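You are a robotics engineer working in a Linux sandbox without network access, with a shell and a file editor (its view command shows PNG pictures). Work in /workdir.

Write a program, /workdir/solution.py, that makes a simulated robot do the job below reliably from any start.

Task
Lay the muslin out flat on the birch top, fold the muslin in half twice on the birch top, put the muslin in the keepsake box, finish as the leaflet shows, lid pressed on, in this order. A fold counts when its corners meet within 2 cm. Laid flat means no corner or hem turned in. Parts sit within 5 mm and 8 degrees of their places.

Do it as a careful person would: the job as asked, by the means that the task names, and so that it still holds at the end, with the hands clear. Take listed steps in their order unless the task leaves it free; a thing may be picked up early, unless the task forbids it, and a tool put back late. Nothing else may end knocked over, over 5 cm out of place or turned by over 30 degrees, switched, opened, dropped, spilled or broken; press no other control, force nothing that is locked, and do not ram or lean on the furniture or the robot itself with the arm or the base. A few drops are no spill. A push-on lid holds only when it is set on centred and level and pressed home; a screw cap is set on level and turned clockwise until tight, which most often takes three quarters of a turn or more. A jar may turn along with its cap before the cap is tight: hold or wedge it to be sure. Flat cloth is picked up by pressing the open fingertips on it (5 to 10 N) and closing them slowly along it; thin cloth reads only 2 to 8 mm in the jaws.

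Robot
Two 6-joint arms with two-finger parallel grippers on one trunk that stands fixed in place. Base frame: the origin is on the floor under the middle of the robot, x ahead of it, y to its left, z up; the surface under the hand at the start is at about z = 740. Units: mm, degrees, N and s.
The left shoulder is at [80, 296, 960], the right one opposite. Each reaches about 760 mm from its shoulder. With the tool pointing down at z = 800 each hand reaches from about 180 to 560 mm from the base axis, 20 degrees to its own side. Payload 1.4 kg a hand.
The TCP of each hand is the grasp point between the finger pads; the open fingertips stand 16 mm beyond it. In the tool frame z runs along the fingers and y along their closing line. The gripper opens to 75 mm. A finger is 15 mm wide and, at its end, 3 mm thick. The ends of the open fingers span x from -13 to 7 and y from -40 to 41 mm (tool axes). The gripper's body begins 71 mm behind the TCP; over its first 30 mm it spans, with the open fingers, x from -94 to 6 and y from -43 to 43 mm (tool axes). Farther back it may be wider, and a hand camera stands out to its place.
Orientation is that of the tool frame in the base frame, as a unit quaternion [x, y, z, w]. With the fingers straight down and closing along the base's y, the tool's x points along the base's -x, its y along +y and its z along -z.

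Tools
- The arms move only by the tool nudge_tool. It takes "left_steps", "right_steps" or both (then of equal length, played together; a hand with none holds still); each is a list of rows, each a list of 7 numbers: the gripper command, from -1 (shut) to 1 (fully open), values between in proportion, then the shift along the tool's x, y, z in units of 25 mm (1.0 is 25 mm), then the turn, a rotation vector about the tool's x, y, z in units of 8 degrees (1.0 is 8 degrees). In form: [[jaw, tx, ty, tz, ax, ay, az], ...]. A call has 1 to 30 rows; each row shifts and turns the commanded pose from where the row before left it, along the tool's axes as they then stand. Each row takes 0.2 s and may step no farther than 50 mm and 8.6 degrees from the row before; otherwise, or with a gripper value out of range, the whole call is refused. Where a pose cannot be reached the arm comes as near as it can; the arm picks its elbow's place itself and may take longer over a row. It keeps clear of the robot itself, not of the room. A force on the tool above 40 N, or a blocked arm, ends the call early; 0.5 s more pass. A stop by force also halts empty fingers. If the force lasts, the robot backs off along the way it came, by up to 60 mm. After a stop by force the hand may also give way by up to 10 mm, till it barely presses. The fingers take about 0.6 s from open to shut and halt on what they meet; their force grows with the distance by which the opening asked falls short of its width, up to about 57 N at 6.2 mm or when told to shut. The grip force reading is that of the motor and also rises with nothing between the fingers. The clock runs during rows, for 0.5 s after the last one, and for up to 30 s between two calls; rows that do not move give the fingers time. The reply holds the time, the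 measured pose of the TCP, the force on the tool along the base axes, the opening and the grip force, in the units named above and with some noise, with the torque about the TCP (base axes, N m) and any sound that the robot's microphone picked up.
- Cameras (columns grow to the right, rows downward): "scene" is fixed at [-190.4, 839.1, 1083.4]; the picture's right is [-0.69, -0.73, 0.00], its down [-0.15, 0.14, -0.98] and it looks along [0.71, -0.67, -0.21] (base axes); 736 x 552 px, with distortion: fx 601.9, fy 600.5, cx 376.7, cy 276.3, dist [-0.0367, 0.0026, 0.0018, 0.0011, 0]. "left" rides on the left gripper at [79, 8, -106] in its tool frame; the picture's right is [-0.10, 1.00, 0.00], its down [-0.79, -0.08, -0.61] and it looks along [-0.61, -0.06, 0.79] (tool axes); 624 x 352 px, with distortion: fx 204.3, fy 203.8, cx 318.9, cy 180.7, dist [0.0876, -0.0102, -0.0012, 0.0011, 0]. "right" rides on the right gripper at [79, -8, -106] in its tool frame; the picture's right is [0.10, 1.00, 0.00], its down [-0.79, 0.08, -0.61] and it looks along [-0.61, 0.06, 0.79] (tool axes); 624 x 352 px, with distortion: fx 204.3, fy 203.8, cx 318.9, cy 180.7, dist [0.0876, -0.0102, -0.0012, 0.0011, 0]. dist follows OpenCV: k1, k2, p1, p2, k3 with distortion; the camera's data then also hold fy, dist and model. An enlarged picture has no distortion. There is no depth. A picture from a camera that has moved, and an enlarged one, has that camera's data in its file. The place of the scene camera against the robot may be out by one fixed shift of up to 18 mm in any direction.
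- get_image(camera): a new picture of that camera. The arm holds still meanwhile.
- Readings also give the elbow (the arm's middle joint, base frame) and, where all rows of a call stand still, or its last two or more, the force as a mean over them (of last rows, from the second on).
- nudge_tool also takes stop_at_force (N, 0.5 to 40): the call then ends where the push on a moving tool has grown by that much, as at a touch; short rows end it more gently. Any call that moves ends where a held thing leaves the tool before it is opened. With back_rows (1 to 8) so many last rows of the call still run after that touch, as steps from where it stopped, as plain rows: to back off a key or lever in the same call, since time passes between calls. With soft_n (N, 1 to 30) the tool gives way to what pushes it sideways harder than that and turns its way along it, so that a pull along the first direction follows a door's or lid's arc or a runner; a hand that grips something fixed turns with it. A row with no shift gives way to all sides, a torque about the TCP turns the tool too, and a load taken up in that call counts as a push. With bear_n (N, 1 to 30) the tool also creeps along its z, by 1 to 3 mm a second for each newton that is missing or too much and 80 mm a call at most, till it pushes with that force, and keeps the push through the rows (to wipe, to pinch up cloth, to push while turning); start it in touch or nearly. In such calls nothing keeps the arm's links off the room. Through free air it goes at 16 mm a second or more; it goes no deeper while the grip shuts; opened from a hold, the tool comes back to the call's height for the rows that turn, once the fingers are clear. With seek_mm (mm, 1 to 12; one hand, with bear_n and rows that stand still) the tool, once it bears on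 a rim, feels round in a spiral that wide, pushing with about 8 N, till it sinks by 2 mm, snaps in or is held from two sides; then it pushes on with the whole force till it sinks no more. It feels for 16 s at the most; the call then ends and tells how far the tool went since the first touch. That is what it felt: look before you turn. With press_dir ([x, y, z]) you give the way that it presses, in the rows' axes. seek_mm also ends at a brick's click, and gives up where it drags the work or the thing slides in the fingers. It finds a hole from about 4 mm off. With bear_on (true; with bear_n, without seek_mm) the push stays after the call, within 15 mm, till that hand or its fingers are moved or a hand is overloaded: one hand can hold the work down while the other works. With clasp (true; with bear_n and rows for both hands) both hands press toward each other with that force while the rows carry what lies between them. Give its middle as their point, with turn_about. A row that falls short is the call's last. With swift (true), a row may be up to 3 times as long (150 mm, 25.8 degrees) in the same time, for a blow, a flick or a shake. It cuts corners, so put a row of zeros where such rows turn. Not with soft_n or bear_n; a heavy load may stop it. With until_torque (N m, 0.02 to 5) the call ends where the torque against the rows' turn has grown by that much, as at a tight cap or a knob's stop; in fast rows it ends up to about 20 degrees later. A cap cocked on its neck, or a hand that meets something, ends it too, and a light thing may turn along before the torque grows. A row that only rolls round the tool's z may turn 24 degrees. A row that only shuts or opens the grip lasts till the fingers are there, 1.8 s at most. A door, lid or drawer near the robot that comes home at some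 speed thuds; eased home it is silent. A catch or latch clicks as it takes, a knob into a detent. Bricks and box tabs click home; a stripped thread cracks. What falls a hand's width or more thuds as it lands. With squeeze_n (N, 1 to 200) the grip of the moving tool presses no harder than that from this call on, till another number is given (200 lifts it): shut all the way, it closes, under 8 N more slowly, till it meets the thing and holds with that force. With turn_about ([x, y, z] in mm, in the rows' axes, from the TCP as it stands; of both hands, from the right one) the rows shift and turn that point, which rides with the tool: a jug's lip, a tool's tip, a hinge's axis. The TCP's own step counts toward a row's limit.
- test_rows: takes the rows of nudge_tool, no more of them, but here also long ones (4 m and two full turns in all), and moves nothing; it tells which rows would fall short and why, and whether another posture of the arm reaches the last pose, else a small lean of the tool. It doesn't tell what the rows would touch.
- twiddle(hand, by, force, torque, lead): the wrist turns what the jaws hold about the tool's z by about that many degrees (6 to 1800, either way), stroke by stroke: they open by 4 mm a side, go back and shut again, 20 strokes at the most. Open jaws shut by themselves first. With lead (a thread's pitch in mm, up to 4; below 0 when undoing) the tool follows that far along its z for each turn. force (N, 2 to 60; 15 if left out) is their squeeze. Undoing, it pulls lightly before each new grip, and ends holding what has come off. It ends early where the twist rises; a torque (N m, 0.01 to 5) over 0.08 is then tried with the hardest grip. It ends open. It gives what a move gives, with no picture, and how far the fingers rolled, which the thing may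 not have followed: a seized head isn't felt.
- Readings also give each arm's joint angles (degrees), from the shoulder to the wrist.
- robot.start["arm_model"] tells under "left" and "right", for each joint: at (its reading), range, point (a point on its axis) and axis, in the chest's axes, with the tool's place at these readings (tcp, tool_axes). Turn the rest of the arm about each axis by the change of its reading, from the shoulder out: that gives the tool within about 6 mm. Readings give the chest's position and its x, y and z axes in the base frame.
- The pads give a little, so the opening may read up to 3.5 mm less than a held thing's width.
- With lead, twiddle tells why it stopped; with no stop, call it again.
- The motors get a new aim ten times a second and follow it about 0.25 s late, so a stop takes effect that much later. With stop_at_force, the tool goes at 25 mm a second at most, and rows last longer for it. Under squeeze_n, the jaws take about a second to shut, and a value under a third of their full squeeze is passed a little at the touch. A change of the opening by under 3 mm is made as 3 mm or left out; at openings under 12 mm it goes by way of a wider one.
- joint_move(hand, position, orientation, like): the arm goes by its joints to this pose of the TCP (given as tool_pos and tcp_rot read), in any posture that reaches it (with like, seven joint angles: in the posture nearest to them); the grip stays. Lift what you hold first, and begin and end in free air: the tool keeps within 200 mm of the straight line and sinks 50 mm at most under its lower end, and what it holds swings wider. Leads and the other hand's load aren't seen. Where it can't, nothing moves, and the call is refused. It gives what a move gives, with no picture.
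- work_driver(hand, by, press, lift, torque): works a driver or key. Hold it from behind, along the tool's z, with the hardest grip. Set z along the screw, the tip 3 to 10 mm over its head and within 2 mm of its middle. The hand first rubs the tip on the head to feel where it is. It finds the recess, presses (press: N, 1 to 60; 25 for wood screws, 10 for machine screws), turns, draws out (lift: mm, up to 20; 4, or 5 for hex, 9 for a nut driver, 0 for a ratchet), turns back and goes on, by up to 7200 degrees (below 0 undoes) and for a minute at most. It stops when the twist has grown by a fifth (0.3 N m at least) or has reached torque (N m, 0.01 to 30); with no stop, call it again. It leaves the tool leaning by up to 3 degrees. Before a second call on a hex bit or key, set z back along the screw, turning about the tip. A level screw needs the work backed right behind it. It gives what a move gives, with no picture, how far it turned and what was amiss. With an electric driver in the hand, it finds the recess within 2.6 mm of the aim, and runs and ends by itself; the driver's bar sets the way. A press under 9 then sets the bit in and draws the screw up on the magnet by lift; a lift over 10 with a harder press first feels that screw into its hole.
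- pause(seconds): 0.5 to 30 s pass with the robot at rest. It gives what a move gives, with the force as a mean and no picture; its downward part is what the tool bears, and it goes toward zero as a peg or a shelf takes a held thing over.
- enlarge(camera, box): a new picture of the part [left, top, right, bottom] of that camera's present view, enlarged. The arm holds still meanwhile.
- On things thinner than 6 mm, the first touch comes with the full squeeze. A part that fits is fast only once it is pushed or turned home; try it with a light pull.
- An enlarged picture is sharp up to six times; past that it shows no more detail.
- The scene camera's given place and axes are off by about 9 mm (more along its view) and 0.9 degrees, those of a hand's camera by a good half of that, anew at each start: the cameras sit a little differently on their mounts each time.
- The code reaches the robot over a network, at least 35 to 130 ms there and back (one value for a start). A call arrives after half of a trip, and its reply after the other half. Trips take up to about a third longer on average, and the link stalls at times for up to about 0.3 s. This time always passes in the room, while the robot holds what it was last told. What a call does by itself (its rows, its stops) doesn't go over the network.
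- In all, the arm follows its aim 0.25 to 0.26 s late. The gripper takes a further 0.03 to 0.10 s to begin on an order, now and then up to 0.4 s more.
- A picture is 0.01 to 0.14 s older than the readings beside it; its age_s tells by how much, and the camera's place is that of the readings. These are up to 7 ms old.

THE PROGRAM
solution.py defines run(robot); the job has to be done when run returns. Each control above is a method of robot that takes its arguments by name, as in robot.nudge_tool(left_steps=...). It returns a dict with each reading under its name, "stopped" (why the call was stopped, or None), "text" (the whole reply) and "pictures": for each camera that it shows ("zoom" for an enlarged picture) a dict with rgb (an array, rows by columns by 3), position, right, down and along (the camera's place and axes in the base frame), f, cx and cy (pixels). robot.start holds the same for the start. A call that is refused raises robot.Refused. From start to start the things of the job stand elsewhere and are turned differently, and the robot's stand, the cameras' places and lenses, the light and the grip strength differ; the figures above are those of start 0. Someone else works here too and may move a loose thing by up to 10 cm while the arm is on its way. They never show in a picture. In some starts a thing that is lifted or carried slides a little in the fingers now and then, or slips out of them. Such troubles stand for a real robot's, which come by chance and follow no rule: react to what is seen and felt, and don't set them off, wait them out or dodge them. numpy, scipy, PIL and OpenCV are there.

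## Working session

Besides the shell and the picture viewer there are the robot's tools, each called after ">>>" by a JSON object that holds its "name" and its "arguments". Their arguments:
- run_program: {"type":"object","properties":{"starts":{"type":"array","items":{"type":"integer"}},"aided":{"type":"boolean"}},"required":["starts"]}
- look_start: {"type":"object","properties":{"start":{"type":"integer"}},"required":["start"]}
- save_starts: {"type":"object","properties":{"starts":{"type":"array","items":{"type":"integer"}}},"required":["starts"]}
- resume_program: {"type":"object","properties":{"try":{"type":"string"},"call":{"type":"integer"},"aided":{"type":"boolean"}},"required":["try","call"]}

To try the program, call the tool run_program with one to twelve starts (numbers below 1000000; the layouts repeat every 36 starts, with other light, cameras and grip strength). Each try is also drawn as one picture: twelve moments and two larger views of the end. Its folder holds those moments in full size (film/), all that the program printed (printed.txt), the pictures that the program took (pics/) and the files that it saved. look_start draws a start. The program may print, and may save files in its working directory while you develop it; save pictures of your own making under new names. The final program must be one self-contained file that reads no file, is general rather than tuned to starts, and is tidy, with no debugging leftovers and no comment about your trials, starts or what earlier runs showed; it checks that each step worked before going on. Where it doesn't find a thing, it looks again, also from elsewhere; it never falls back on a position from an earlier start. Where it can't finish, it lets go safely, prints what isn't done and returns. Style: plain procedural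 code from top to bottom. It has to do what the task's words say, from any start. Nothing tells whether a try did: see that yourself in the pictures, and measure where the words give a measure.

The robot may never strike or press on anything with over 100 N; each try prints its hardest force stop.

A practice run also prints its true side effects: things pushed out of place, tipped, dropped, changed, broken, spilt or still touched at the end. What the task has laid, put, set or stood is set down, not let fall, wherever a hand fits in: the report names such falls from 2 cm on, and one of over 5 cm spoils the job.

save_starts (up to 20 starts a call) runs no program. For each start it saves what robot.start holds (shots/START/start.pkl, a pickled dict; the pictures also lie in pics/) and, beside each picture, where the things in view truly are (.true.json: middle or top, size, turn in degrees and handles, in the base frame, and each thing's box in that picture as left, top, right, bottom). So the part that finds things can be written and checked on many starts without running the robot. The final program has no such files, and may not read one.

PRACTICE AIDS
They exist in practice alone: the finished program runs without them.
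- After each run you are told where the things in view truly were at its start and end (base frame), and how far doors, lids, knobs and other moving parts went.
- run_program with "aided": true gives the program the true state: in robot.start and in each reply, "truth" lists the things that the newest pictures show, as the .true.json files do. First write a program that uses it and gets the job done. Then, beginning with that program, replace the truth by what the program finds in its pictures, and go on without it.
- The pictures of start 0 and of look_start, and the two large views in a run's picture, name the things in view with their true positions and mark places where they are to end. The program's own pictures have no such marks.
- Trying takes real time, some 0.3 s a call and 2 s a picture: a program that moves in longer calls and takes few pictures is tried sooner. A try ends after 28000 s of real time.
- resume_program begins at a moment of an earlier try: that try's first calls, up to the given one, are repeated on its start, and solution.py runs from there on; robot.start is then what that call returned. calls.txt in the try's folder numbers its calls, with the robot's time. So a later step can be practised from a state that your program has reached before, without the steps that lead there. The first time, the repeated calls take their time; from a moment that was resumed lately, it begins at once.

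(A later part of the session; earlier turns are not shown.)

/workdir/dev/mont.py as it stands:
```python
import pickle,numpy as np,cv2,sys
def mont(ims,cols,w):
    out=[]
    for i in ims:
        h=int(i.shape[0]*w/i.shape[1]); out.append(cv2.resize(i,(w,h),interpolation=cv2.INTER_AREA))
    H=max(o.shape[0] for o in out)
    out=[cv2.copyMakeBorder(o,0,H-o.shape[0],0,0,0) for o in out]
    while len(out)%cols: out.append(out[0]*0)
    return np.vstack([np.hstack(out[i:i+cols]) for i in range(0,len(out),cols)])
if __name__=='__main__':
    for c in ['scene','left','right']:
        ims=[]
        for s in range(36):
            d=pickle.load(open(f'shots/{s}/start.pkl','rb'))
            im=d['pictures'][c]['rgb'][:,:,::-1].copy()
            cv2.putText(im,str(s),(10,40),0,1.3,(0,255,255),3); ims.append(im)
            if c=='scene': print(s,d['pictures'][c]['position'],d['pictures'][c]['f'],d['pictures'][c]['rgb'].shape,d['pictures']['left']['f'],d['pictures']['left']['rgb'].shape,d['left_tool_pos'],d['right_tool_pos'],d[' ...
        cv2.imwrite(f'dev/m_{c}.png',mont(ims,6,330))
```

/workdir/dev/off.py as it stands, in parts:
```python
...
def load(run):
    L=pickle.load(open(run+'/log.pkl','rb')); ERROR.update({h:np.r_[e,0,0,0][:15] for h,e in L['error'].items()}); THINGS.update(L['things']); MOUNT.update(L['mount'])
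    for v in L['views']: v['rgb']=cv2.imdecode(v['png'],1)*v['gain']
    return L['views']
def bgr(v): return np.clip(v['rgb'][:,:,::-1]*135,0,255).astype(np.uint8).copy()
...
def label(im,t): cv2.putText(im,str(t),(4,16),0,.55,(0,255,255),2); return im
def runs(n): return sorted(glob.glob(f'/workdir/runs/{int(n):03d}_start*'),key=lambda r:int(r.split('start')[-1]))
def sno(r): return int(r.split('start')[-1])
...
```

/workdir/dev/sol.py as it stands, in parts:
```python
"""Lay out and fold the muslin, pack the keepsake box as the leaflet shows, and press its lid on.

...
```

```bash
cd /workdir; python3 dev/st3.py 127; grep -E "MEET|!!" runs/127_start*/out.txt | cut -c1-200; head -60 runs/127_start34/out.txt | cut -c1-220
```

```text
3 0:.23 x l 1:.23 L 2:.93 g[-4,10,3,8] 3:.94 g[-2,7,3,9] L 4:.94 g[3,5,8,7] L 5:.92 g[5,5,2,3] L 6:.77 L 7:.91 g[-1,9,1,8] 8:.9 g[1,10,1,9] L 9:.87 L 10:.8 L 11:.75 !S L 12:.85 L 13:.84 !S L 14:.84 L 15:.84 !S L 16:.83 !S L 17:.84 L 18:.72 !S L 19:.77 L 20:.82 L 21:.82 L 22:.83 L 23:.83
4 0:.21 x l 1:.23 L 2:.71 L 3:.84 g[4,5,5,2] L 4:.97 g[6,7,11,5] 5:.97 g[6,5,13,3] L 6:.98 g[8,2,5,6] 7:.0 g[3,2,4,5] FLAT F 8:.52 g[-0,1,4,12] once [ 11 257 266 269 277  32.] watch [  4 265 269 269 272  26.] watch [  6 267 269 272 274  26.] watch [  6 260 263 265 268  25.] watch [16  8 14 15 25 19.] f twice [16  8 14 15 25 19.] watch [17  8 14 13 27 20.] swung [17  8 14 13 27 20.] watch [17 10 14 15 28 21.] watch [16 10 14 15 26 20.] took [15  6 15 14 29 15.] hung [16  6 16 13 29 16.] laid [15  6 15 12 29 16.] F stowed [16  5 15 16 29 19.]
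6 0:.27 L 1:.66 L 2:.95 g[9,9,3,9] 3:.98 g[12,4,2,9] L 4:.98 g[9,9,9,2] 5:.97 g[5,7,10,3] L 6:.95 g[11,1,6,6] 7:.97 g[12,-0,6,6] L 8:.84 L 9:.95 g[7,8,6,11] 10:.96 g[16,8,6,11] L 11:.87 L 12:.95 g[6,9,4,9] 13:.96 g[19,5,5,10] L 14:.88 L 15:.94 g[5,12,6,9] 16:.95 g[4,21,6,11] L 17:.92 g[5,10,-0,15] 18:.92 g[7,11,0,16] L 19:.85
7 0:.22 !R L 1:.57 L 2:.96 g[8,7,1,-1] 3:.97 g[6,3,-0,-1] FLAT F 4:.51 g[2,5,4,1] once [  5 267 270 266 269   4.] watch [  5 270 273 269 272   4.] watch [  5 271 274 271 274   4.] watch [ 2  4 18  5 18 18.] f twice [ 2  4 18  5 18 18.] watch [ 1  5 17  6 17 15.] swung [ 1  5 17  6 17 15.] watch [ 3  7 17  9 17 15.] took [ 8  9 18 17 25 14.] hung [ 6  9 19 16 24 14.] laid [ 7  9 18 16 24 14.] F stowed [ 6  5 17 11 17 17.]
9 0:.24 L 1:.79 !S L 2:.97 g[6,5,3,4] 3:.97 g[9,2,3,5] FLAT F 4:.52 g[2,2,7,4] once [269 272  11   4 267 270.] watch [271 274  10   4 268 271.] watch [273 276   9   4 268 271.] watch [273 275   9   3 268 270.] watch [10  9 11  2  7  8.] f twice [10  9 11  2  7  8.] watch [9 7 9 4 6 6.] swung [9 7 9 4 6 6.] watch [ 8  6 10  3  7  8.] took [10 12  6  2  7  7.] hung [ 9 10  5  2  5  7.] laid [10 10  5  1  6  7.] F stowed [ 3 11  7  9  8 17.]
11 0:.25 L 1:.83 g[-6,6,14,13] 2:.87 g[3,9,21,9] L 3:.67 L 4:.97 g[-1,10,5,2] 5:.97 g[-3,4,7,3] FLAT F 6:.51 g[2,3,4,4] once [274 276   5   4 269 271.] watch [276 279   5   3 271 274.] watch [274 278   5   4 270 274.] watch [10  6 10  4  5  8.] f twice [10  6 10  4  5  8.] watch [ 6  4 10  4  5  9.] swung [ 6  4 10  4  5  9.] watch [ 9  9 11  5 13 17.] took [ 6  5  9  5  5 10.] hung [ 6  6  9  6  5 10.] laid [ 6  5  9  5  5 10.] F stowed [ 3 12 12 13 10 24.]
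12 !F 0:.23 L 1:.81 L 2:.91 g[12,11,4,35] 3:.92 g[14,15,3,35] L 4:.93 g[5,22,10,14] !R 5:.95 g[5,18,9,9] L 6:.98 g[5,4,3,4] FLAT F 7:.52 g[3,4,14,3] once [ 14 285 267 272 254  28.] watch [ 15 289 270 275 256  29.] watch [15 22 13 29 12 28.] f twice [15 22 13 29 12 28.] watch [14 21 13 29  8 28.] swung [14 21 13 29  8 28.] watch [14 20 14 29 11 29.] took [10 25  5 32 11 27.] hung [10 25  4 32 11 25.] laid [10 24  4 31 10 25.] F stowed [17 23 13 32 10 28.]
17 0:.23 L 1:.51 L 2:.63 L 3:.77 L 4:.94 g[6,7,1,2] 5:.97 g[2,8,-0,5] FLAT F 6:.51 g[4,3,5,2] once [269 278   4  10 268 277.] watch [273 279   5   9 270 276.] watch [269 276   9   9 271 277.] watch [ 9  9  8  7 11  6.] f twice [ 9  9  8  7 11  6.] watch [10 11  8  7  9  5.] swung [10 11  8  7  9  5.] watch [28 14  9 19 26  8.] watch [32 15 11 22 28  7.] took [44 10  9 40 43  3.] hung [43 11  9 39 42  4.] laid [43 10  8 39 43  4.] F stowed [35 16  8 38 35  8.]
24 0:.24 L 1:.68 L 2:.96 g[12,10,9,4] 3:.99 g[4,8,2,6] FLAT F 4:.52 g[4,2,7,4] once [275 275  11  14 270 270.] watch [264 266  15  14 271 272.] watch [271 272  16  14 272 271.] watch [13 13 13  5  7  2.] f twice [13 13 13  5  7  2.] watch [12 12 12  5  6  2.] swung [12 12 12  5  6  2.] watch [25 14 14 13 13  1.] watch [30 14 14 21 20  1.] took [28  5  3 24 29  5.] hung [27  5  4 25 29  5.] laid [26  4  4 25 28  4.] F stowed [21 16 13 21 19  8.]
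30 0:.25 L 1:.68 L 2:.73 L 3:.84 L 4:.79 L 5:.82 6:.69 L 7:.86 g[-0,4,12,9] L 8:.92 g[6,2,1,12] L 9:.96 g[-0,8,8,1] 10:.97 g[1,13,11,1] L 11:.96 g[3,4,-0,9] 12:.96 g[4,4,-0,10] L 13:.96 g[0,8,9,3] 14:.97 g[1,8,8,3] FLAT F 15:.51 g[3,2,2,5] once [  6 276 275 273 272   6.] watch [  5 276 277 273 274   6.] watch [  5 275 277 271 273   8.] watch [ 6 21 18 20 16 11.] f twice [ 6 21 18 20 16 11.] watch [ 5 16  8 16 10 12.] swung [ 5 16  8 16 10 12.] watch [ 5 23 18 21 17 12.] watch [ 7 24 19 27 24 12.] took [21 15  7 28 26 10.] hung [21 14  7 28 25 10.] laid [20 14  6 27 24 10.]
33 0:.27 L 1:.55 L 2:.46 L 3:.43 L 4:.43 L 5:.91 g[5,10,3,16] 6:.93 g[4,7,3,18] L 7:.96 g[5,11,6,4] 8:.97 g[4,11,5,3] L 9:.95 g[10,7,5,12] 10:.96 g[8,8,4,11] L 11:.98 g[4,6,7,6] 12:.98 g[4,5,7,6] FLAT F 13:.5 g[5,3,2,6] once [ 24 269 269 270 271   4.] watch [ 25 267 267 269 269   3.] watch [ 24 268 269 270 271   2.] watch [21 13 16 23 25  4.] f twice [21 13 16 23 25  4.] !R !R watch [22 10 11 20 21  2.] swung [22 10 11 20 21  2.] watch [21 17 29 22 31 14.] watch [21 20 31 23 31 12.] took [20  5 11 16 19 12.] hung [19  6 11 16 18 13.] laid [19  5 11 16 19 13.] F stowed [18 19 15 23 23  6.]
34 0:.24 L 1:.92 g[1,15,4,14] !R 2:.95 g[-0,17,4,10] L 3:.97 g[9,9,-1,14] 4:.98 g[6,8,-0,9] L 5:.98 g[6,7,6,3] 6:.97 g[5,3,6,6] FLAT F 7:.52 g[3,2,5,4] once [271 271   2   2 271 271.] watch [271 271   2   3 270 270.] watch [8 8 2 1 8 8.] f twice [8 8 2 1 8 8.] watch [6 6 4 2 8 8.] swung [6 6 4 2 8 8.] watch [11 12  7  2 17 18.] !R !? took [22 25  5  9 23 25.] hung [22 25  5  8 24 25.] laid [22 25  4  8 22 24.] F stowed [ 8  7  6  3 11  9.]
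runs/127_start11/out.txt:[249 t332] MEET once [274. 276.   5.   4. 269. 271.]
runs/127_start11/out.txt:[282 t384] MEET watch [276. 279.   5.   3. 271. 274.]
runs/127_start11/out.txt:[298 t405] MEET watch [274. 278.   5.   4. 270. 274.]
runs/127_start11/out.txt:[329 t441] MEET watch [10.  6. 10.  4.  5.  8.]
runs/127_start11/out.txt:[329 t441] MEET twice [10.  6. 10.  4.  5.  8.]
runs/127_start11/out.txt:[379 t514] MEET watch [ 6.  4. 10.  4.  5.  9.]
runs/127_start11/out.txt:[379 t514] MEET swung [ 6.  4. 10.  4.  5.  9.]
runs/127_start11/out.txt:[405 t554] MEET watch [ 9.  9. 11.  5. 13. 17.]
runs/127_start11/out.txt:[424 t570] MEET took [ 6.  5.  9.  5.  5. 10.]
runs/127_start11/out.txt:[425 t573] MEET hung [ 6.  6.  9.  6.  5. 10.]
runs/127_start11/out.txt:[428 t580] MEET laid [ 6.  5.  9.  5.  5. 10.]
runs/127_start11/out.txt:[437 t590] MEET stowed [ 3. 12. 12. 13. 10. 24.]
runs/127_start12/out.txt:[85 t92]   !! nudge_tool ['stopped in row 1 (right hand): the force on the tool passed its limit at 40 N (the readings are from after the stop); the commanded pose is now the 
runs/127_start12/out.txt:[264 t322]   !! nudge_tool ["right hand out of reach, approached as far as the arm can: row 5 (row 5: the arm would meet the robot's body; short by 6.0 mm and 2.0 degrees)"] [
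runs/127_start12/out.txt:[360 t442] MEET once [ 14. 285. 267. 272. 254.  28.]
runs/127_start12/out.txt:[395 t494] MEET watch [ 15. 289. 270. 275. 256.  29.]
runs/127_start12/out.txt:[426 t523] MEET watch [15. 22. 13. 29. 12. 28.]
runs/127_start12/out.txt:[426 t523] MEET twice [15. 22. 13. 29. 12. 28.]
runs/127_start12/out.txt:[475 t592] MEET watch [14. 21. 13. 29.  8. 28.]
runs/127_start12/out.txt:[475 t592] MEET swung [14. 21. 13. 29.  8. 28.]
runs/127_start12/out.txt:[502 t634] MEET watch [14. 20. 14. 29. 11. 29.]
runs/127_start12/out.txt:[522 t650] MEET took [10. 25.  5. 32. 11. 27.]
runs/127_start12/out.txt:[523 t652] MEET hung [10. 25.  4. 32. 11. 25.]
runs/127_start12/out.txt:[526 t659] MEET laid [10. 24.  4. 31. 10. 25.]
runs/127_start12/out.txt:[535 t668] MEET stowed [17. 23. 13. 32. 10. 28.]
runs/127_start17/out.txt:[270 t351] MEET once [269. 278.   4.  10. 268. 277.]
runs/127_start17/out.txt:[303 t402] MEET watch [273. 279.   5.   9. 270. 276.]
runs/127_start17/out.txt:[318 t420] MEET watch [269. 276.   9.   9. 271. 277.]
runs/127_start17/out.txt:[350 t452] MEET watch [ 9.  9.  8.  7. 11.  6.]
runs/127_start17/out.txt:[350 t452] MEET twice [ 9.  9.  8.  7. 11.  6.]
runs/127_start17/out.txt:[398 t521] MEET watch [10. 11.  8.  7.  9.  5.]
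runs/127_start17/out.txt:[398 t521] MEET swung [10. 11.  8.  7.  9.  5.]
runs/127_start17/out.txt:[425 t560] MEET watch [28. 14.  9. 19. 26.  8.]
runs/127_start17/out.txt:[441 t580] MEET watch [32. 15. 11. 22. 28.  7.]
runs/127_start17/out.txt:[460 t595] MEET took [44. 10.  9. 40. 43.  3.]
runs/127_start17/out.txt:[461 t598] MEET hung [43. 11.  9. 39. 42.  4.]
runs/127_start17/out.txt:[464 t604] MEET laid [43. 10.  8. 39. 43.  4.]
runs/127_start17/out.txt:[473 t613] MEET stowed [35. 16.  8. 38. 35.  8.]
runs/127_start24/out.txt:[234 t285] MEET once [275. 275.  11.  14. 270. 270.]
runs/127_start24/out.txt:[269 t338] MEET watch [264. 266.  15.  14. 271. 272.]
runs/127_start24/out.txt:[287 t360] MEET watch [271. 272.  16.  14. 272. 271.]
runs/127_start24/out.txt:[318 t395] MEET watch [13. 13. 13.  5.  7.  2.]
runs/127_start24/out.txt:[318 t395] MEET twice [13. 13. 13.  5.  7.  2.]
runs/127_start24/out.txt:[367 t463] MEET watch [12. 12. 12.  5.  6.  2.]
runs/127_start24/out.txt:[367 t463] MEET swung [12. 12. 12.  5.  6.  2.]
runs/127_start24/out.txt:[394 t502] MEET watch [25. 14. 14. 13. 13.  1.]
runs/127_start24/out.txt:[412 t524] MEET watch [30. 14. 14. 21. 20.  1.]
runs/127_start24/out.txt:[431 t538] MEET took [28.  5.  3. 24. 29.  5.]
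runs/127_start24/out.txt:[432 t541] MEET hung [27.  5.  4. 25. 29.  5.]
runs/127_start24/out.txt:[435 t548] MEET laid [26.  4.  4. 25. 28.  4.]
runs/127_start24/out.txt:[444 t556] MEET stowed [21. 16. 13. 21. 19.  8.]
runs/127_start3/out.txt:[369 t500]   !! nudge_tool ['stopped in row 7 (right hand): the held thing left the tool; the commanded pose is now the measured one'] ['g', 'pinch', 'close_on_cloth', 'send', 
runs/127_start3/out.txt:[417 t567]   !! nudge_tool ['stopped in row 8 (left hand): the held thing left the tool; the commanded pose is now the measured one'] ['g', 'pinch', 'close_on_cloth', 'send', '
runs/127_start3/out.txt:[464 t628]   !! nudge_tool ['stopped in row 8 (right hand): the held thing left the tool; the commanded pose is now the measured one'] ['g', 'pinch', 'close_on_cloth', 'send', 
runs/127_start3/out.txt:[487 t665]   !! nudge_tool ['stopped in row 7 (left hand): the held thing left the tool; the commanded pose is now the measured one'] ['g', 'pinch', 'close_on_cloth', 'send', '
runs/127_start3/out.txt:[531 t724]   !! nudge_tool ['stopped in row 8 (left hand): the held thing left the tool; the commanded pose is now the measured one'] ['g', 'pinch', 'close_on_cloth', 'send', '
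runs/127_start30/out.txt:[450 t633] MEET once [  6. 276. 275. 273. 272.   6.]
runs/127_start30/out.txt:[483 t686] MEET watch [  5. 276. 277. 273. 274.   6.]
runs/127_start30/out.txt:[501 t708] MEET watch [  5. 275. 277. 271. 273.   8.]
runs/127_start30/out.txt:[532 t745] MEET watch [ 6. 21. 18. 20. 16. 11.]
runs/127_start30/out.txt:[532 t745] MEET twice [ 6. 21. 18. 20. 16. 11.]
runs/127_start30/out.txt:[581 t816] MEET watch [ 5. 16.  8. 16. 10. 12.]
runs/127_start30/out.txt:[581 t816] MEET swung [ 5. 16.  8. 16. 10. 12.]
runs/127_start30/out.txt:[608 t858] MEET watch [ 5. 23. 18. 21. 17. 12.]
runs/127_start30/out.txt:[626 t881] MEET watch [ 7. 24. 19. 27. 24. 12.]
runs/127_start30/out.txt:[645 t897] MEET took [21. 15.  7. 28. 26. 10.]
runs/127_start30/out.txt:[646 t900] MEET hung [21. 14.  7. 28. 25. 10.]
runs/127_start30/out.txt:[649 t906] MEET laid [20. 14.  6. 27. 24. 10.]
runs/127_start33/out.txt:[428 t572] MEET once [ 24. 269. 269. 270. 271.   4.]
runs/127_start33/out.txt:[461 t623] MEET watch [ 25. 267. 267. 269. 269.   3.]
runs/127_start33/out.txt:[477 t643] MEET watch [ 24. 268. 269. 270. 271.   2.]
runs/127_start33/out.txt:[509 t675] MEET watch [21. 13. 16. 23. 25.  4.]
runs/127_start33/out.txt:[509 t675] MEET twice [21. 13. 16. 23. 25.  4.]
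runs/127_start33/out.txt:[553 t735]   !! nudge_tool ["left hand out of reach, approached as far as the arm can: row 2 (row 2: the arm would meet the robot's body; short by 3.0 mm and 2.0 degrees)"] ['
runs/127_start33/out.txt:[556 t739]   !! nudge_tool ["left hand out of reach, approached as far as the arm can: row 5 (row 5: the arm would meet the robot's body; short by 3.0 mm and 0.0 degrees)"] ['
runs/127_start33/out.txt:[562 t749] MEET watch [22. 10. 11. 20. 21.  2.]
runs/127_start33/out.txt:[562 t749] MEET swung [22. 10. 11. 20. 21.  2.]
runs/127_start33/out.txt:[588 t787] MEET watch [21. 17. 29. 22. 31. 14.]
runs/127_start33/out.txt:[604 t805] MEET watch [21. 20. 31. 23. 31. 12.]
runs/127_start33/out.txt:[623 t821] MEET took [20.  5. 11. 16. 19. 12.]
runs/127_start33/out.txt:[624 t824] MEET hung [19.  6. 11. 16. 18. 13.]
runs/127_start33/out.txt:[627 t830] MEET laid [19.  5. 11. 16. 19. 13.]
runs/127_start33/out.txt:[636 t839] MEET stowed [18. 19. 15. 23. 23.  6.]
runs/127_start34/out.txt:[152 t186]   !! nudge_tool ["right hand out of reach, approached as far as the arm can: row 12 (row 12: the arm would meet the robot's body; short by 5.0 mm and 4.0 degrees)"]
runs/127_start34/out.txt:[293 t370] MEET once [271. 271.   2.   2. 271. 271.]
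runs/127_start34/out.txt:[331 t434] MEET watch [271. 271.   2.   3. 270. 270.]
runs/127_start34/out.txt:[364 t467] MEET watch [8. 8. 2. 1. 8. 8.]
runs/127_start34/out.txt:[364 t467] MEET twice [8. 8. 2. 1. 8. 8.]
runs/127_start34/out.txt:[415 t539] MEET watch [6. 6. 4. 2. 8. 8.]
runs/127_start34/out.txt:[415 t539] MEET swung [6. 6. 4. 2. 8. 8.]
runs/127_start34/out.txt:[446 t584] MEET watch [11. 12.  7.  2. 17. 18.]
runs/127_start34/out.txt:[447 t584]   !! nudge_tool ['left hand out of reach, approached as far as the arm can: row 13 (row 13: joint 4 at its end (1 is at the shoulder); short by 10.0 mm and 6.0 degr
runs/127_start34/out.txt:[450 t591]   !! nudge_tool ['heard: thud'] ['home_in', 'move_both', '<genexpr>', 'send', 'send'] ('left', array([79.7, 64. , 81.6, 75. , 39.3, 67. ]), array([-79.5,  63.1,   0
runs/127_start34/out.txt:[468 t604] MEET took [22. 25.  5.  9. 23. 25.]
runs/127_start34/out.txt:[469 t607] MEET hung [22. 25.  5.  8. 24. 25.]
runs/127_start34/out.txt:[472 t614] MEET laid [22. 25.  4.  8. 22. 24.]
runs/127_start34/out.txt:[481 t623] MEET stowed [ 8.  7.  6.  3. 11.  9.]
runs/127_start4/out.txt:[293 t386] MEET once [ 11. 257. 266. 269. 277.  32.]
runs/127_start4/out.txt:[326 t438] MEET watch [  4. 265. 269. 269. 272.  26.]
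runs/127_start4/out.txt:[345 t461] MEET watch [  6. 267. 269. 272. 274.  26.]
runs/127_start4/out.txt:[362 t484] MEET watch [  6. 260. 263. 265. 268.  25.]
runs/127_start4/out.txt:[394 t520] MEET watch [16.  8. 14. 15. 25. 19.]
runs/127_start4/out.txt:[394 t520] MEET twice [16.  8. 14. 15. 25. 19.]
runs/127_start4/out.txt:[442 t589] MEET watch [17.  8. 14. 13. 27. 20.]
runs/127_start4/out.txt:[442 t589] MEET swung [17.  8. 14. 13. 27. 20.]
runs/127_start4/out.txt:[468 t630] MEET watch [17. 10. 14. 15. 28. 21.]
runs/127_start4/out.txt:[486 t651] MEET watch [16. 10. 14. 15. 26. 20.]
runs/127_start4/out.txt:[505 t667] MEET took [15.  6. 15. 14. 29. 15.]
runs/127_start4/out.txt:[506 t670] MEET hung [16.  6. 16. 13. 29. 16.]
runs/127_start4/out.txt:[509 t676] MEET laid [15.  6. 15. 12. 29. 16.]
runs/127_start4/out.txt:[518 t685] MEET stowed [16.  5. 15. 16. 29. 19.]
runs/127_start7/out.txt:[147 t176]   !! nudge_tool ['left hand out of reach, approached as far as the arm can: row 4 (row 4: the arm would meet the other arm; short by 12.0 mm and 0.0 degrees)'] ['lay
runs/127_start7/out.txt:[223 t279] MEET once [  5. 267. 270. 266. 269.   4.]
runs/127_start7/out.txt:[258 t333] MEET watch [  5. 270. 273. 269. 272.   4.]
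runs/127_start7/out.txt:[275 t354] MEET watch [  5. 271. 274. 271. 274.   4.]
runs/127_start7/out.txt:[310 t388] MEET watch [ 2.  4. 18.  5. 18. 18.]
runs/127_start7/out.txt:[310 t388] MEET twice [ 2.  4. 18.  5. 18. 18.]
runs/127_start7/out.txt:[360 t458] MEET watch [ 1.  5. 17.  6. 17. 15.]
runs/127_start7/out.txt:[360 t458] MEET swung [ 1.  5. 17.  6. 17. 15.]
runs/127_start7/out.txt:[387 t498] MEET watch [ 3.  7. 17.  9. 17. 15.]
runs/127_start7/out.txt:[406 t513] MEET took [ 8.  9. 18. 17. 25. 14.]
runs/127_start7/out.txt:[407 t516] MEET hung [ 6.  9. 19. 16. 24. 14.]
runs/127_start7/out.txt:[410 t522] MEET laid [ 7.  9. 18. 16. 24. 14.]
runs/127_start7/out.txt:[419 t532] MEET stowed [ 6.  5. 17. 11. 17. 17.]
runs/127_start9/out.txt:[153 t178]   !! nudge_tool ['stopped in row 3 (left hand): the held thing left the tool; the commanded pose is now the measured one'] ['g', 'pinch', 'close_on_cloth', 'send', '
runs/127_start9/out.txt:[204 t246] MEET once [269. 272.  11.   4. 267. 270.]
runs/127_start9/out.txt:[237 t297] MEET watch [271. 274.  10.   4. 268. 271.]
runs/127_start9/out.txt:[256 t318] MEET watch [273. 276.   9.   4. 268. 271.]
runs/127_start9/out.txt:[274 t341] MEET watch [273. 275.   9.   3. 268. 270.]
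runs/127_start9/out.txt:[308 t374] MEET watch [10.  9. 11.  2.  7.  8.]
runs/127_start9/out.txt:[308 t374] MEET twice [10.  9. 11.  2.  7.  8.]
runs/127_start9/out.txt:[356 t441] MEET watch [9. 7. 9. 4. 6. 6.]
runs/127_start9/out.txt:[356 t441] MEET swung [9. 7. 9. 4. 6. 6.]
runs/127_start9/out.txt:[384 t482] MEET watch [ 8.  6. 10.  3.  7.  8.]
runs/127_start9/out.txt:[405 t498] MEET took [10. 12.  6.  2.  7.  7.]
runs/127_start9/out.txt:[406 t501] MEET hung [ 9. 10.  5.  2.  5.  7.]
runs/127_start9/out.txt:[409 t507] MEET laid [10. 10.  5.  1.  6.  7.]
runs/127_start9/out.txt:[418 t515] MEET stowed [ 3. 11.  7.  9.  8. 17.]
[36 t49]   recognise tray True 0.95 ([168, 155], [168, 158], 0.06) err [-1.4 -1.2 -3.1] yaw 0.8 tilt 0/0
[40 t54]   recognise tin True 0.79 ([40, 60], [44, 60], 0.15) err [ 1.  -1.2 -2.4] yaw -1.0 tilt 1/0
[44 t58]   recognise brick True 0.99 ([20, 7], [42, 20], 0.0) err [ 0.9 -2.  -1.6] yaw 0.1 tilt 5/10
[48 t63]   recognise lid True 0.97 ([135, 130], [141, 131], 0.07) err [-1.1 -0.8 -1.9] yaw 1.0 tilt 1/0
[48 t63]    plan right lid (array([ 319.9, -204.8,  786.6]), array([25.,  0.,  0.]), (27.5, 53.5)) err [-1.1 -0.8 -1.9] yaw 1.0 tilt 1/0 ([135, 130], [141, 131], 0.07)
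[50 t65]    plan right lid (array([ 320.6, -204.1,  786.2]), array([25.,  0.,  0.]), (27.5, 53.5)) err [-0.5 -0.1 -2.3] yaw 1.0 tilt 1/0 ([135, 130, 96], [141, 131, 98], 0.14)
[62 t76]   take right lid True 26.7 [-0.8 -0.7 42.2]
[79 t92]   set_down -> True ['right', 'lid']
[84 t97]   recognise box True 0.86 ([128, 118], [130, 145], -0.26) err [-1.9  0.4  0.2] yaw 0.2 tilt 0/0
[104 t120]   recognise box True 0.77 ([116, 110], [120, 128], 0.28) err [-1.8  1.7  0.3] yaw -0.2 tilt 0/0
[105 t122] MARK lane
[107 t125]    brink 0.023809523809523808 2.4761904761904763 0.3095238095238093
[110 t129] look 0 muslin (302,54,4) (347,-12,1) (471,-22,2) (399,136,1) 0.24 798.0 {}
[110 t129] MARK look0
[110 t129]    area 0.21 size [144.1 174.2] tips [([320, -9], 3.0), ([361, -33], 4.3), ([469, -19], 1.2), ([446, 86], 3.9), ([396, 135], 1.4), ([317, 48], 2.3)]
[121 t152]    held [1.7, 1.7] [1.4, 1.4]
[121 t152]   pinch True [(1.7, 6.8), (1.7, 53.3)] (array([407., 119., 757.]), -63, 14) (array([459., -16., 756.]), 113, 38)
[130 t162]   span 204 [(1.7, 6.7), (1.7, 52.7)]
[135 t171]   shake_out -> True [False]
[138 t173] look 1 muslin (549,226,1) (532,-42,1) (280,-22,27) (273,217,5) 0.92 767.0 {}
[138 t173] MARK look1
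[138 t173]    area 0.94 size [273.1 267.9] gaps [ 1. 15.  4. 14.] off
[138 t173]    STATE 3:0,-1,5(1) 2:-1,11,27(15) 0:-3,1,1(4) 1:13,1,1(14)
[151 t186]    UNCURL right 2 open 1.7 ends z 1.6 corner in -3 up 18
[152 t186]   !! nudge_tool ["right hand out of reach, approached as far as the arm can: row 12 (row 12: the arm would meet the robot's body; short by 5.0 mm and 4.0 degrees)"] ['uncurl', 'move', '<genexpr>', 'send', 'sen
[161 t199] look 2 muslin (544,219,1) (520,-52,1) (262,-24,2) (272,223,6) 0.95 752.0 {}
[161 t199] MARK look2
[161 t199]    area 0.96 size [274.1 271.9] gaps [-0. 17.  4. 10.] off
[161 t199]    STATE 3:-1,0,6(-0) 2:4,12,2(17) 0:-3,1,1(4) 1:7,-1,1(10)
[173 t218]    held [2.3, 6.7] [1.4, 1.4]
[173 t218]   pinch True [(2.3, 6.8), (6.7, 26.4)] (array([532., 204., 757.]), -92, 8) (array([517., -32., 757.]), 84, 20)
[177 t224]   span 251 [(2.3, 7.5), (6.7, 25.5)]
[182 t234]   shake_out -> True []
[185 t236] look 3 muslin (278,224,14) (287,-46,13) (548,-37,10) (547,222,1) 0.97 755.0 {}
[185 t236] MARK look3
[185 t236]    area 0.99 size [278.9 276.7] gaps [ 9.  9. -1. 14.] off
[185 t236]    STATE 0:9,3,14(9) 1:9,5,13(9) 3:-8,0,1(-1) 2:5,4,10(14)
[198 t253]    UNCURL left 0 open 0.0 ends z 1.8 corner in 3 up -2
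[212 t267]    UNCURL right 1 open 0.0 ends z 0.4 corner in 6 up 9
[226 t279]    UNCURL right 2 open 0.0 ends z 6.4 corner in -2 up 1
[230 t285] look 4 muslin (259,229,5) (271,-34,9) (536,-34,10) (534,234,1) 0.98 750.0 {}
[230 t285] MARK look4
[230 t285]    area 1.00 size [276.9 276.1] gaps [ 6.  8. -0.  9.] off
[230 t285]    STATE 0:2,6,5(6) 1:9,7,9(8) 3:-7,-1,1(-0) 2:-1,0,10(9)
[241 t299]    held [1.4, 1.7] [1.4, 1.4]
[241 t299]   pinch True [(1.4, 53.2), (1.7, 52.7)] (array([521., 217., 757.]), -88, 8) (array([522., -17., 757.]), 88, 26)
[244 t304]   span 235 [(1.4, 52.9), (1.7, 52.8)]
[249 t314]   shake_out -> True []
[252 t316] look 5 muslin (532,230,1) (538,-39,1) (273,-42,16) (265,225,4) 0.98 756.0 {}
[252 t316] MARK look5
[252 t316]    area 1.00 size [273.1 277.6] gaps [6. 7. 6. 3.] off
[252 t316]    STATE 3:8,-1,4(6) 2:-3,8,16(7) 0:-2,6,1(6) 1:2,-1,1(3)
[265 t328]    UNCURL right 2 open 1.4 ends z 1.2 corner in -1 up 11
[275 t341] look 6 muslin (525,215,1) (515,-57,1) (254,-52,1) (257,214,4) 0.97 750.0 {}
[275 t341] MARK look6
[275 t341]    area 0.99 size [271.5 276. ] gaps [5. 3. 6. 6.] off
[275 t341]    STATE 3:5,1,4(5) 2:-1,1,1(3) 0:-3,6,1(6) 1:4,-2,1(6)
[275 t341]    curls False
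[275 t341] FLAT
[275 t341] MARK flat
```

View /workdir/runs/127_start34/film.png

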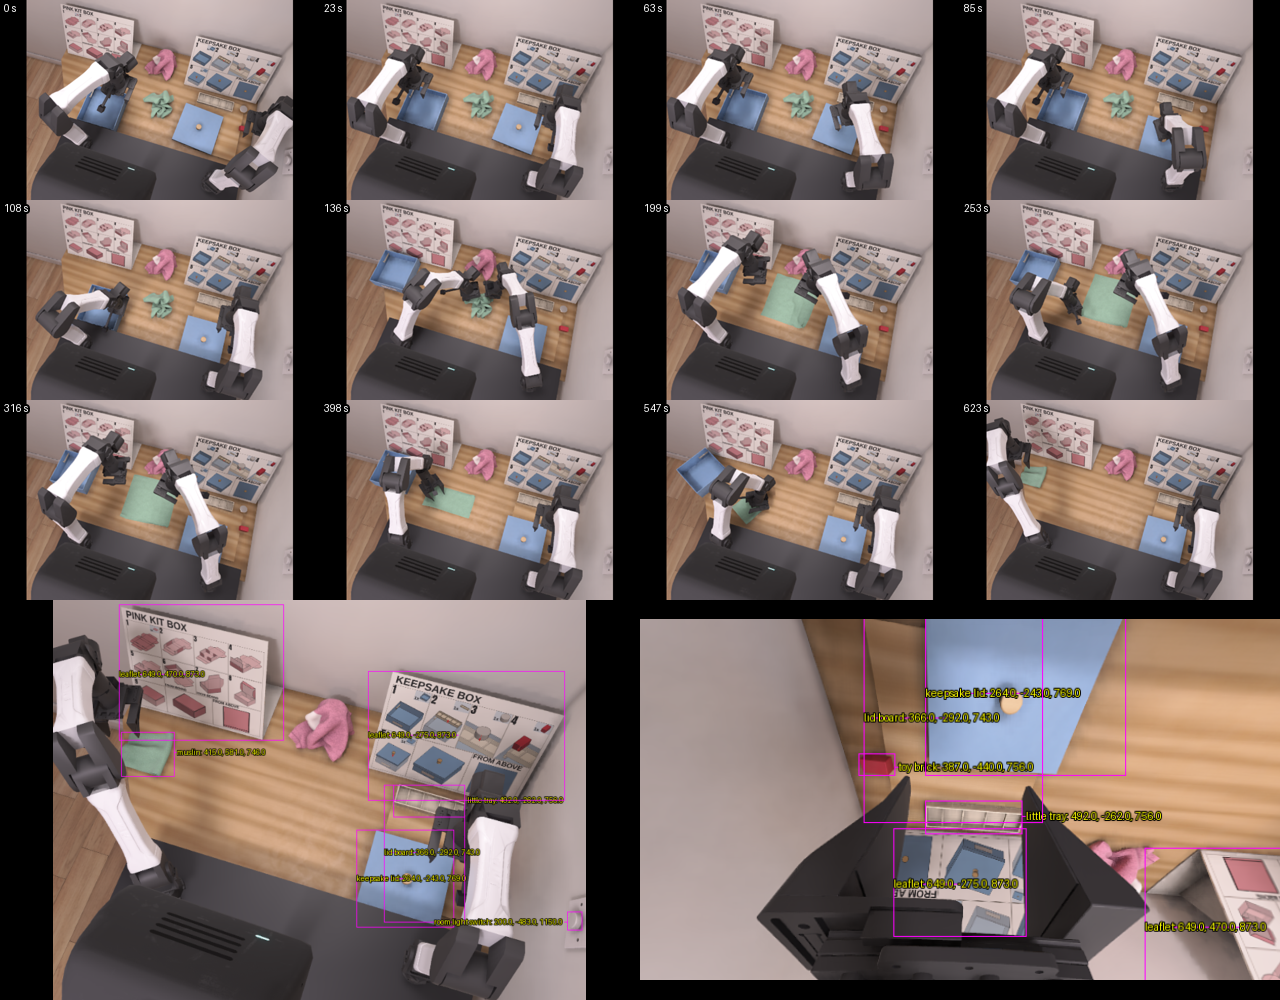

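```bash
cd /workdir && sed -n '60,200p' runs/127_start34/out.txt | cut -c1-330; cat dev/dbg.py | head -120
```

```text
[275 t341] MARK flat
[285 t359]    held [2.3, 2.3] [1.4, 1.4]
[285 t359]   pinch True [(2.3, 9.7), (2.3, 9.2)] (array([387., 201., 757.]), -88, 8) (array([387., -37., 757.]), 88, 8)
[287 t362] fold hangs muslin (493,227,31) (484,-42,38) (471,-42,29) (470,221,29) 0.11 902.0 {}
[290 t368]   fold_once -> True
[293 t370] look 7 muslin (431,226,3) (426,-45,5) (428,-45,5) (430,226,1) 0.52 752.0 {}
[293 t370] MARK look7
[293 t370]    area 0.51 size [138. 279.] gaps [3. 2. 5. 4.] off
[293 t370] MEET once [271. 271.   2.   2. 271. 271.]
[294 t373]    off [  -3.8 -368.5   26. ] [138. 279.]
[326 t425]    dragged 45 -20 26 [-0.3 -0.5  3.5] [ 0.1  0.1 -0.1] slopes [-0.1 -0.1 -0.5 -0.9  0.   0.2  0.1 -0.2 -0.1 -0.2 -0.3 -0.3  0.1  0.2  0.2  0.2  0.2  0.3  0.1  0.1  0.2  0.2  0.2 -0.   0.1] F [(24, 11), (24, 9), (24, 9), (24, 9), (22, 9), (20, 9), (19, 8), (18, 8), (18, 7), (17, 8), (16, 7), (15, 7), (14, 5)]
[327 t426]   drag_muslin -> True []
[331 t434] watch muslin (249,565,0) (340,310,6) (343,311,5) (248,564,-2) 0.51 752.0 {}
[331 t434] MEET watch [271. 271.   2.   3. 270. 270.]
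[331 t434]    off [ 4.1 -4.7  5.3] [137.9 278.1]
[347 t448]    took 2.0 [-1.2 -1.7 10.7] (75, np.float64(21.230156320738786), 10, -50)
[347 t448] took muslin (247,561,12) (340,310,6) (343,311,5) (243,561,9) 0.5 761.0 {}
[348 t452] mid muslin (317,359,75) (340,310,6) (343,311,5) (315,368,83) 0.29 827.0 {}
[349 t452]    end -1 15 20 [np.float64(0.17784785633436684), np.float64(0.9138091765976215)] at [288.7 290.4 740. ]
[355 t457] down muslin (343,307,22) (340,310,6) (343,311,6) (342,310,29) 0.26 775.0 {}
[358 t457]    ends [191.8 539.8 740. ] [288.6 291.3 740. ] length 276.62592570260176 seen lap 16.51483703759461 lap [-1.2 19.5  0. ] start [196.7 524.  740. ] final [281.5 308.3 763.7] yaw 21.230156320738786
[364 t467] watch muslin (345,306,12) (343,310,5) (344,310,5) (344,308,13) 0.26 758.0 {}
[364 t467] MEET watch [8. 8. 2. 1. 8. 8.]
[364 t467]   fold_again -> (array([144.9, 139.7]), array([-1.,  5.,  3.,  3.]), 'creases', np.int64(0))
[364 t467] MEET twice [8. 8. 2. 1. 8. 8.]
[364 t467] MARK twice
[364 t467] ERR twice [[0, -3, 3], [0, 2, -4], [1, 1, -4], [0, 0, 4]]
[410 t530]    dragged -110 8 130 [7.1 1.9 2.2] [-0.5  0.3 -6.1] slopes [-0.1 -0.3 -2.4 -0.   0.8  1.1  0.7  0.6 -0.2  0.1  0.3  0.5  1.   2.   1.5  0.9  0.8  0.4 -0.1 -0.2 -0.7 -0.4 -0.3 -0.1 -0.4 -0.2 -0.3 -0.4 -0.5 -0.4 -0.5 -0.3 -0.4 -0.7 -0.7 -0.4 -0.4 -0.4 -0.4] F [(14, 20), (18, 20), (20, 19), (23, 18), (24, 17), (24, 16),
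[411 t532]   drag_muslin -> True [34]
[415 t539] watch muslin (268,392,8) (268,389,3) (266,389,3) (266,390,11) 0.27 758.0 {}
[415 t539] MEET watch [6. 6. 4. 2. 8. 8.]
[415 t539] MEET swung [6. 6. 4. 2. 8. 8.]
[415 t539]    off [ -28.4 -187.7    2.6] [142.6 138.6]
[441 t577]    dragged -55 -20 3 [3.  8.  4.7] [ 1.6 -1.6  0.1] slopes [ 0.1 -0.3 -0.1 -0.3 -0.2 -0.7 -1.4 -0.4  0.  -0.  -0.1 -0.2 -0.2 -0.3 -0.2  0.7  1.8] F [(10, 7), (8, 6), (8, 6), (8, 7), (8, 11), (8, 12), (8, 12), (8, 11), (8, 11)]
[442 t579]   drag_muslin -> True []
[446 t584] watch muslin (197,564,-15) (200,556,-22) (199,556,-24) (193,564,-9) 0.27 755.0 {}
[446 t584] MEET watch [11. 12.  7.  2. 17. 18.]
[446 t584]    off [-6.7 -2.1  1. ] [146.2 147.8]
[447 t584]   !! nudge_tool ['left hand out of reach, approached as far as the arm can: row 13 (row 13: joint 4 at its end (1 is at the shoulder); short by 10.0 mm and 6.0 degrees)'] ['take_overhang', 'move', '<genexpr>', 'send', 'send'] ('left', array([80.1, 64.1, 81.6, 73.8, 38.7, 67. ]), array([-55.7,  67.2,   0. ,  52.3,  86.
[450 t591]   !! nudge_tool ['heard: thud'] ['home_in', 'move_both', '<genexpr>', 'send', 'send'] ('left', array([79.7, 64. , 81.6, 75. , 39.3, 67. ]), array([-79.5,  63.1,   0. ,  81.5,  74.2,  51.3, -66.4]))
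[468 t604]    took 2.9 [-0.1 -2.6 10.9] (105, np.float64(17.04236221313478), 15, -50)
[468 t604] took muslin (199,557,34) (205,540,21) (197,536,20) (195,555,36) 0.25 776.0 {}
[468 t604] MEET took [22. 25.  5.  9. 23. 25.]
[469 t607] hung muslin (216,487,282) (220,478,262) (213,474,261) (213,484,284) 0.11 1024.0 {}
[469 t607] MEET hung [22. 25.  5.  8. 24. 25.]
[472 t614] laid muslin (385,618,82) (394,612,63) (389,606,61) (384,614,83) 0.2 823.0 {}
[472 t614] MEET laid [22. 25.  4.  8. 22. 24.]
[474 t614]    laid at [-45.5  40.7  42.8]
[477 t617]   stow_muslin -> True [np.float64(21.230156320738786)]
[481 t623]   stowed -> True
[481 t623] in muslin (357,640,13) (359,642,6) (357,640,6) (355,634,12) 0.24 772.0 {}
[481 t623] MEET stowed [ 8.  7.  6.  3. 11.  9.]
[481 t623] MARK stowed
[481 t623] ERR stowed [[0, 1, 4], [2, 3, -3], [0, 1, -3], [-2, -5, 3]]
[481 t623] LATE
[481 t623] end; real 1411


# ================= development layer
import pickle, time, traceback
np.set_printoptions(precision=1, suppress=True, linewidth=220)
DBG = {'views': [], 'calls': 0, 'truth': {}, 'marks': {}}
def say(*a):
    if 'out' not in DBG: DBG['out'] = open('out.txt', 'w')
    print(f"[{DBG['calls']} t{STATE['reply']['time_s']:.0f}]", *a, file=DBG['out'], flush=True)
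def callers(): return [f.name for f in traceback.extract_stack() if f.name not in ('<module>', 'run', 'main', 'call', 'callers', 'as_view', 'picture', '<listcomp>', 'play')][-5:]
class Proxy:
    def __init__(self, robot): self.robot = robot; self.start = robot.start; self.Refused = robot.Refused; self.note(robot.start)
    def note(self, r):
        if 'truth' in r: DBG['truth'].update({t['name']: t for t in r['truth']})
    def __getattr__(self, name):
        def call(**k):
            try: r = getattr(self.robot, name)(**k)
            except self.Refused as e: say('  REFUSED', name, str(e)[:200], callers()); raise
            DBG['calls'] += 1; self.note(r)
            if name in ('nudge_tool', 'joint_move', 'pause'):
                odd = [l[:230] for l in r['text'].split('\n') if not l.startswith(('left_', 'right_', 'chest', 'time_s', 'truth', 'head', 'stops so far')) and 'joints allow' not in l]
                if odd: say('  !!', name, odd, callers(), *[(h, joints(h, AIM[h]), np.array(r[h + '_joint angles'])) for h in HANDS if h + '_steps' in k])
            return r
        return call
_as_view = as_view
def as_view(hand, shot):
    v = _as_view(hand, shot)
    DBG['views'].append(dict({k: w for k, w in v.items() if k != 'rgb'}, png=cv2.imencode('.png', shot['rgb'])[1], gain=BALANCE[hand], call=DBG['calls'],
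        tag=callers(), truth=dict(DBG['truth']), things=dict(THINGS), jaw=JAW.get(hand), t=STATE['reply']['time_s']))
    return v
def muslin(tag=''):
    m = DBG['truth'].get('muslin', {})
    say(tag, 'muslin', ' '.join(f'({c[0]:.0f},{c[1]:.0f},{c[2] - 740:.0f})' for c in m.get('own_corners', [])), m.get('lies_open'), m.get('top_z'), {k: v for k, v in m.items() if 'fold' in k})
    return np.array(m.get('own_corners'))
def state(hand, tag=''):
    r = STATE['reply']; say(' ', tag, hand, where(hand)[0], 'aim', aimed(hand)[0], 'F', r.get(hand + '_mean force', r[hand + '_wrist_force']), 'w', opening(hand), r[hand + '_grip_force'])
def mark(name):
    DBG['marks'][name] = pickle.dumps(dict(call=DBG['calls'], AIM=AIM, JAW=JAW, ERROR=ERROR, THINGS=THINGS, BALANCE=BALANCE, MOUNT=MOUNT, STATE={k: v for k, v in STATE.items() if k not in ('robot', 'reply')})); say('MARK', name)
def restore(robot, blob):
    d = pickle.loads(blob); STATE.update(robot=robot, reply=robot.start)
    for k in ('AIM', 'JAW', 'ERROR', 'THINGS', 'BALANCE', 'MOUNT', 'STATE'): globals()[k].update(d[k])
_run = run
def run(robot):
    t = time.time()
    try: main(Proxy(robot))
    except Exception: say(traceback.format_exc()); print('EXC', traceback.format_exc().split('\n')[-2])
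    finally:
        say('end; real', round(time.time() - t))
        pickle.dump(dict(views=DBG['views'], error=ERROR, things=THINGS, mount=MOUNT, marks=DBG['marks'], state={k: v for k, v in STATE.items() if k not in ('robot', 'reply')}, extra=DBG.get('extra')), open('log.pkl', 'wb'))
```

```bash
cd /workdir/dev && cat > t94.py <<'E'
from off import *
for r in runs(sys.argv[1]):
    V=load(r); last=None; out=[]
    for v in V:
        b=v['truth'].get('keepsake box')
        if not b: continue
        k=tuple(b['middle'])+(b.get('turned', b.get('turn')),)
        if last is None or np.abs(np.subtract(k[:3],last[:3])).max()>1.5: out.append((round(v['t']),v['tag'][-2][:8],k)); last=k
    print(sno(r),out)
E
python3 t94.py 127; python3 t94.py 126; cat ../runs/127_start34/calls.txt | sed -n 364,412p | cut -c1-100 | head -5
```

```text
364 466.7 s get_image
365 471.9 s nudge_tool
366 472.7 s nudge_tool
367 473.7 s nudge_tool
368 474.7 s nudge_toolTraceback (most recent call last):
  File "/workdir/dev/t94.py", line 7, in <module>
    k=tuple(b['middle'])+(b.get('turned', b.get('turn')),)
            ~^^^^^^^^^^
KeyError: 'middle'
Traceback (most recent call last):
  File "/workdir/dev/t94.py", line 7, in <module>
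    k=tuple(b['middle'])+(b.get('turned', b.get('turn')),)
            ~^^^^^^^^^^
KeyError: 'middle'
```

```bash
cd /workdir/dev && python3 - <<'E'
from off import *
V=load('../runs/127_start34')
for i in (0,20,-1): print({k:v for k,v in V[i]['truth'].items() if 'keepsake box' in k})
E
```

```text
{'keepsake box inside': {'name': 'keepsake box inside', 'top': [275.0, 315.0, 744.0], 'size': [200.0, 200.0], 'yaw': -90.0}, 'keepsake box': {'name': 'keepsake box', 'centre': [275.0, 315.0, 775.0], 'size': [208.0, 208.0, 70.0], 'yaw': -90.0, 'tilt': 0, 'foot_top_z': [740.0, 810.0]}}
{'keepsake box inside': {'name': 'keepsake box inside', 'top': [275.0, 315.0, 744.0], 'size': [200.0, 200.0], 'yaw': -90.0}, 'keepsake box': {'name': 'keepsake box', 'centre': [275.0, 315.0, 775.0], 'size': [208.0, 208.0, 70.0], 'yaw': -90.0, 'tilt': 0, 'foot_top_z': [740.0, 810.0]}}
{'keepsake box inside': {'name': 'keepsake box inside', 'top': [412.0, 627.0, 746.0], 'size': [200.0, 200.0], 'yaw': -118.0}, 'keepsake box': {'name': 'keepsake box', 'centre': [181.0, 593.0, 583.0], 'size': [208.0, 208.0, 70.0], 'yaw': -33.0, 'tilt': 55, 'foot_top_z': [453.0, 713.0]}}
```

```bash
cd /workdir/dev && cat > t94.py <<'E'
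from off import *
for r in runs(sys.argv[1]):
    V=load(r); last=None; out=[]
    for v in V:
        b=v['truth'].get('keepsake box')
        if not b: continue
        k=tuple(int(c) for c in b['centre'][:2])+(int(b['yaw']),)
        if last is None or np.abs(np.subtract(k,last)).max()>1.5: out.append((round(v['t']),v['tag'][-2][:8],k)); last=k
    print(sno(r),out)
E
python3 t94.py 127; python3 t94.py 126; python3 - <<'E'
from off import *
V=load('../runs/127_start34')
W=[v for v in V if v['t']>460 and v['t']<600]
print([(round(v['t']),v['tag'][-2:]) for v in W])
cv2.imwrite('a.png',mont([label(bgr(v),round(v['t'])) for v in W[:9]],3,460))
E
ls ../runs/127_start34/film
```

```text
3 [(0, '_run_cod', (375, 315, -90)), (119, 'locate', (536, 557, -89))]
4 [(0, '_run_cod', (375, 315, -90)), (120, 'locate', (536, 555, -90))]
6 [(0, '_run_cod', (375, 315, -90)), (124, 'locate', (539, 556, -90))]
7 [(0, '_run_cod', (375, 215, -90)), (125, 'locate', (538, 456, -90)), (529, 'stowed', (536, 457, -90))]
9 [(0, '_run_cod', (375, 315, -90)), (120, 'locate', (537, 557, -90))]
11 [(0, '_run_cod', (375, 315, -90)), (122, 'locate', (538, 557, -90))]
12 [(0, '_run_cod', (375, 315, -90)), (121, 'locate', (535, 560, -90)), (665, 'stowed', (533, 560, -89))]
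17 [(0, '_run_cod', (325, 315, -90)), (115, 'locate', (485, 557, -89))]
24 [(0, '_run_cod', (375, 215, -90)), (117, 'locate', (536, 462, -90))]
30 [(0, '_run_cod', (325, 315, -90)), (121, 'locate', (487, 557, -89))]
33 [(0, '_run_cod', (275, 315, -90)), (121, 'locate', (436, 558, -90))]
34 [(0, '_run_cod', (275, 315, -90)), (118, 'locate', (436, 557, -90)), (431, 'watch_mu', (413, 627, -118)), (593, 'closeup', (181, 593, -33))]
0 [(0, '_run_cod', (375, 315, -90)), (122, 'locate', (539, 557, -90)), (588, 'locate', (377, 319, -90)), (945, 'seated', (378, 321, -90))]
1 [(0, '_run_cod', (375, 315, -90)), (126, 'locate', (538, 559, -89)), (775, 'locate', (378, 318, -90))]
2 [(0, '_run_cod', (375, 315, -90)), (116, 'locate', (535, 556, -89)), (531, 'locate', (377, 318, -90)), (800, 'seated', (378, 320, -89)), (890, 'pack', (388, 329, -89))]
3 [(0, '_run_cod', (375, 315, -90)), (119, 'locate', (537, 555, -89))]
5 [(0, '_run_cod', (375, 215, -90)), (122, 'locate', (537, 459, -90)), (576, 'locate', (379, 218, -90)), (857, 'seated', (379, 220, -90)), (946, 'pack', (389, 227, -90))]
6 [(0, '_run_cod', (375, 315, -90)), (120, 'locate', (541, 557, -90))]
8 [(0, '_run_cod', (375, 315, -90)), (116, 'locate', (537, 559, -90)), (794, 'locate', (378, 319, -90))]
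10 [(0, '_run_cod', (375, 315, -90)), (120, 'locate', (538, 558, -90))]
15 [(0, '_run_cod', (325, 315, -90)), (116, 'locate', (485, 559, -90)), (776, 'locate', (327, 324, -91))]
21 [(0, '_run_cod', (375, 315, -90)), (128, 'locate', (536, 558, -90)), (741, 'locate', (378, 319, -91))]
33 [(0, '_run_cod', (275, 315, -90)), (120, 'locate', (437, 557, -90))]
35 [(0, '_run_cod', (375, 315, -90)), (124, 'locate', (537, 555, -90)), (534, 'locate', (374, 317, -91)), (916, 'pack', (384, 328, -90))]
[(463, ['watch_muslin', 'look']), (467, ['watch_muslin', 'look']), (535, ['watch_muslin', 'look']), (539, ['watch_muslin', 'look']), (581, ['watch_muslin', 'look']), (584, ['watch_muslin', 'look']), (593, ['closeup', 'zoom_at']), (599, ['closeup', 'zoom_at'])]
00_0s.png
01_23s.png
02_63s.png
03_85s.png
04_108s.png
05_136s.png
06_199s.png
07_253s.png
08_316s.png
09_398s.png
10_547s.png
11_623s.png
```

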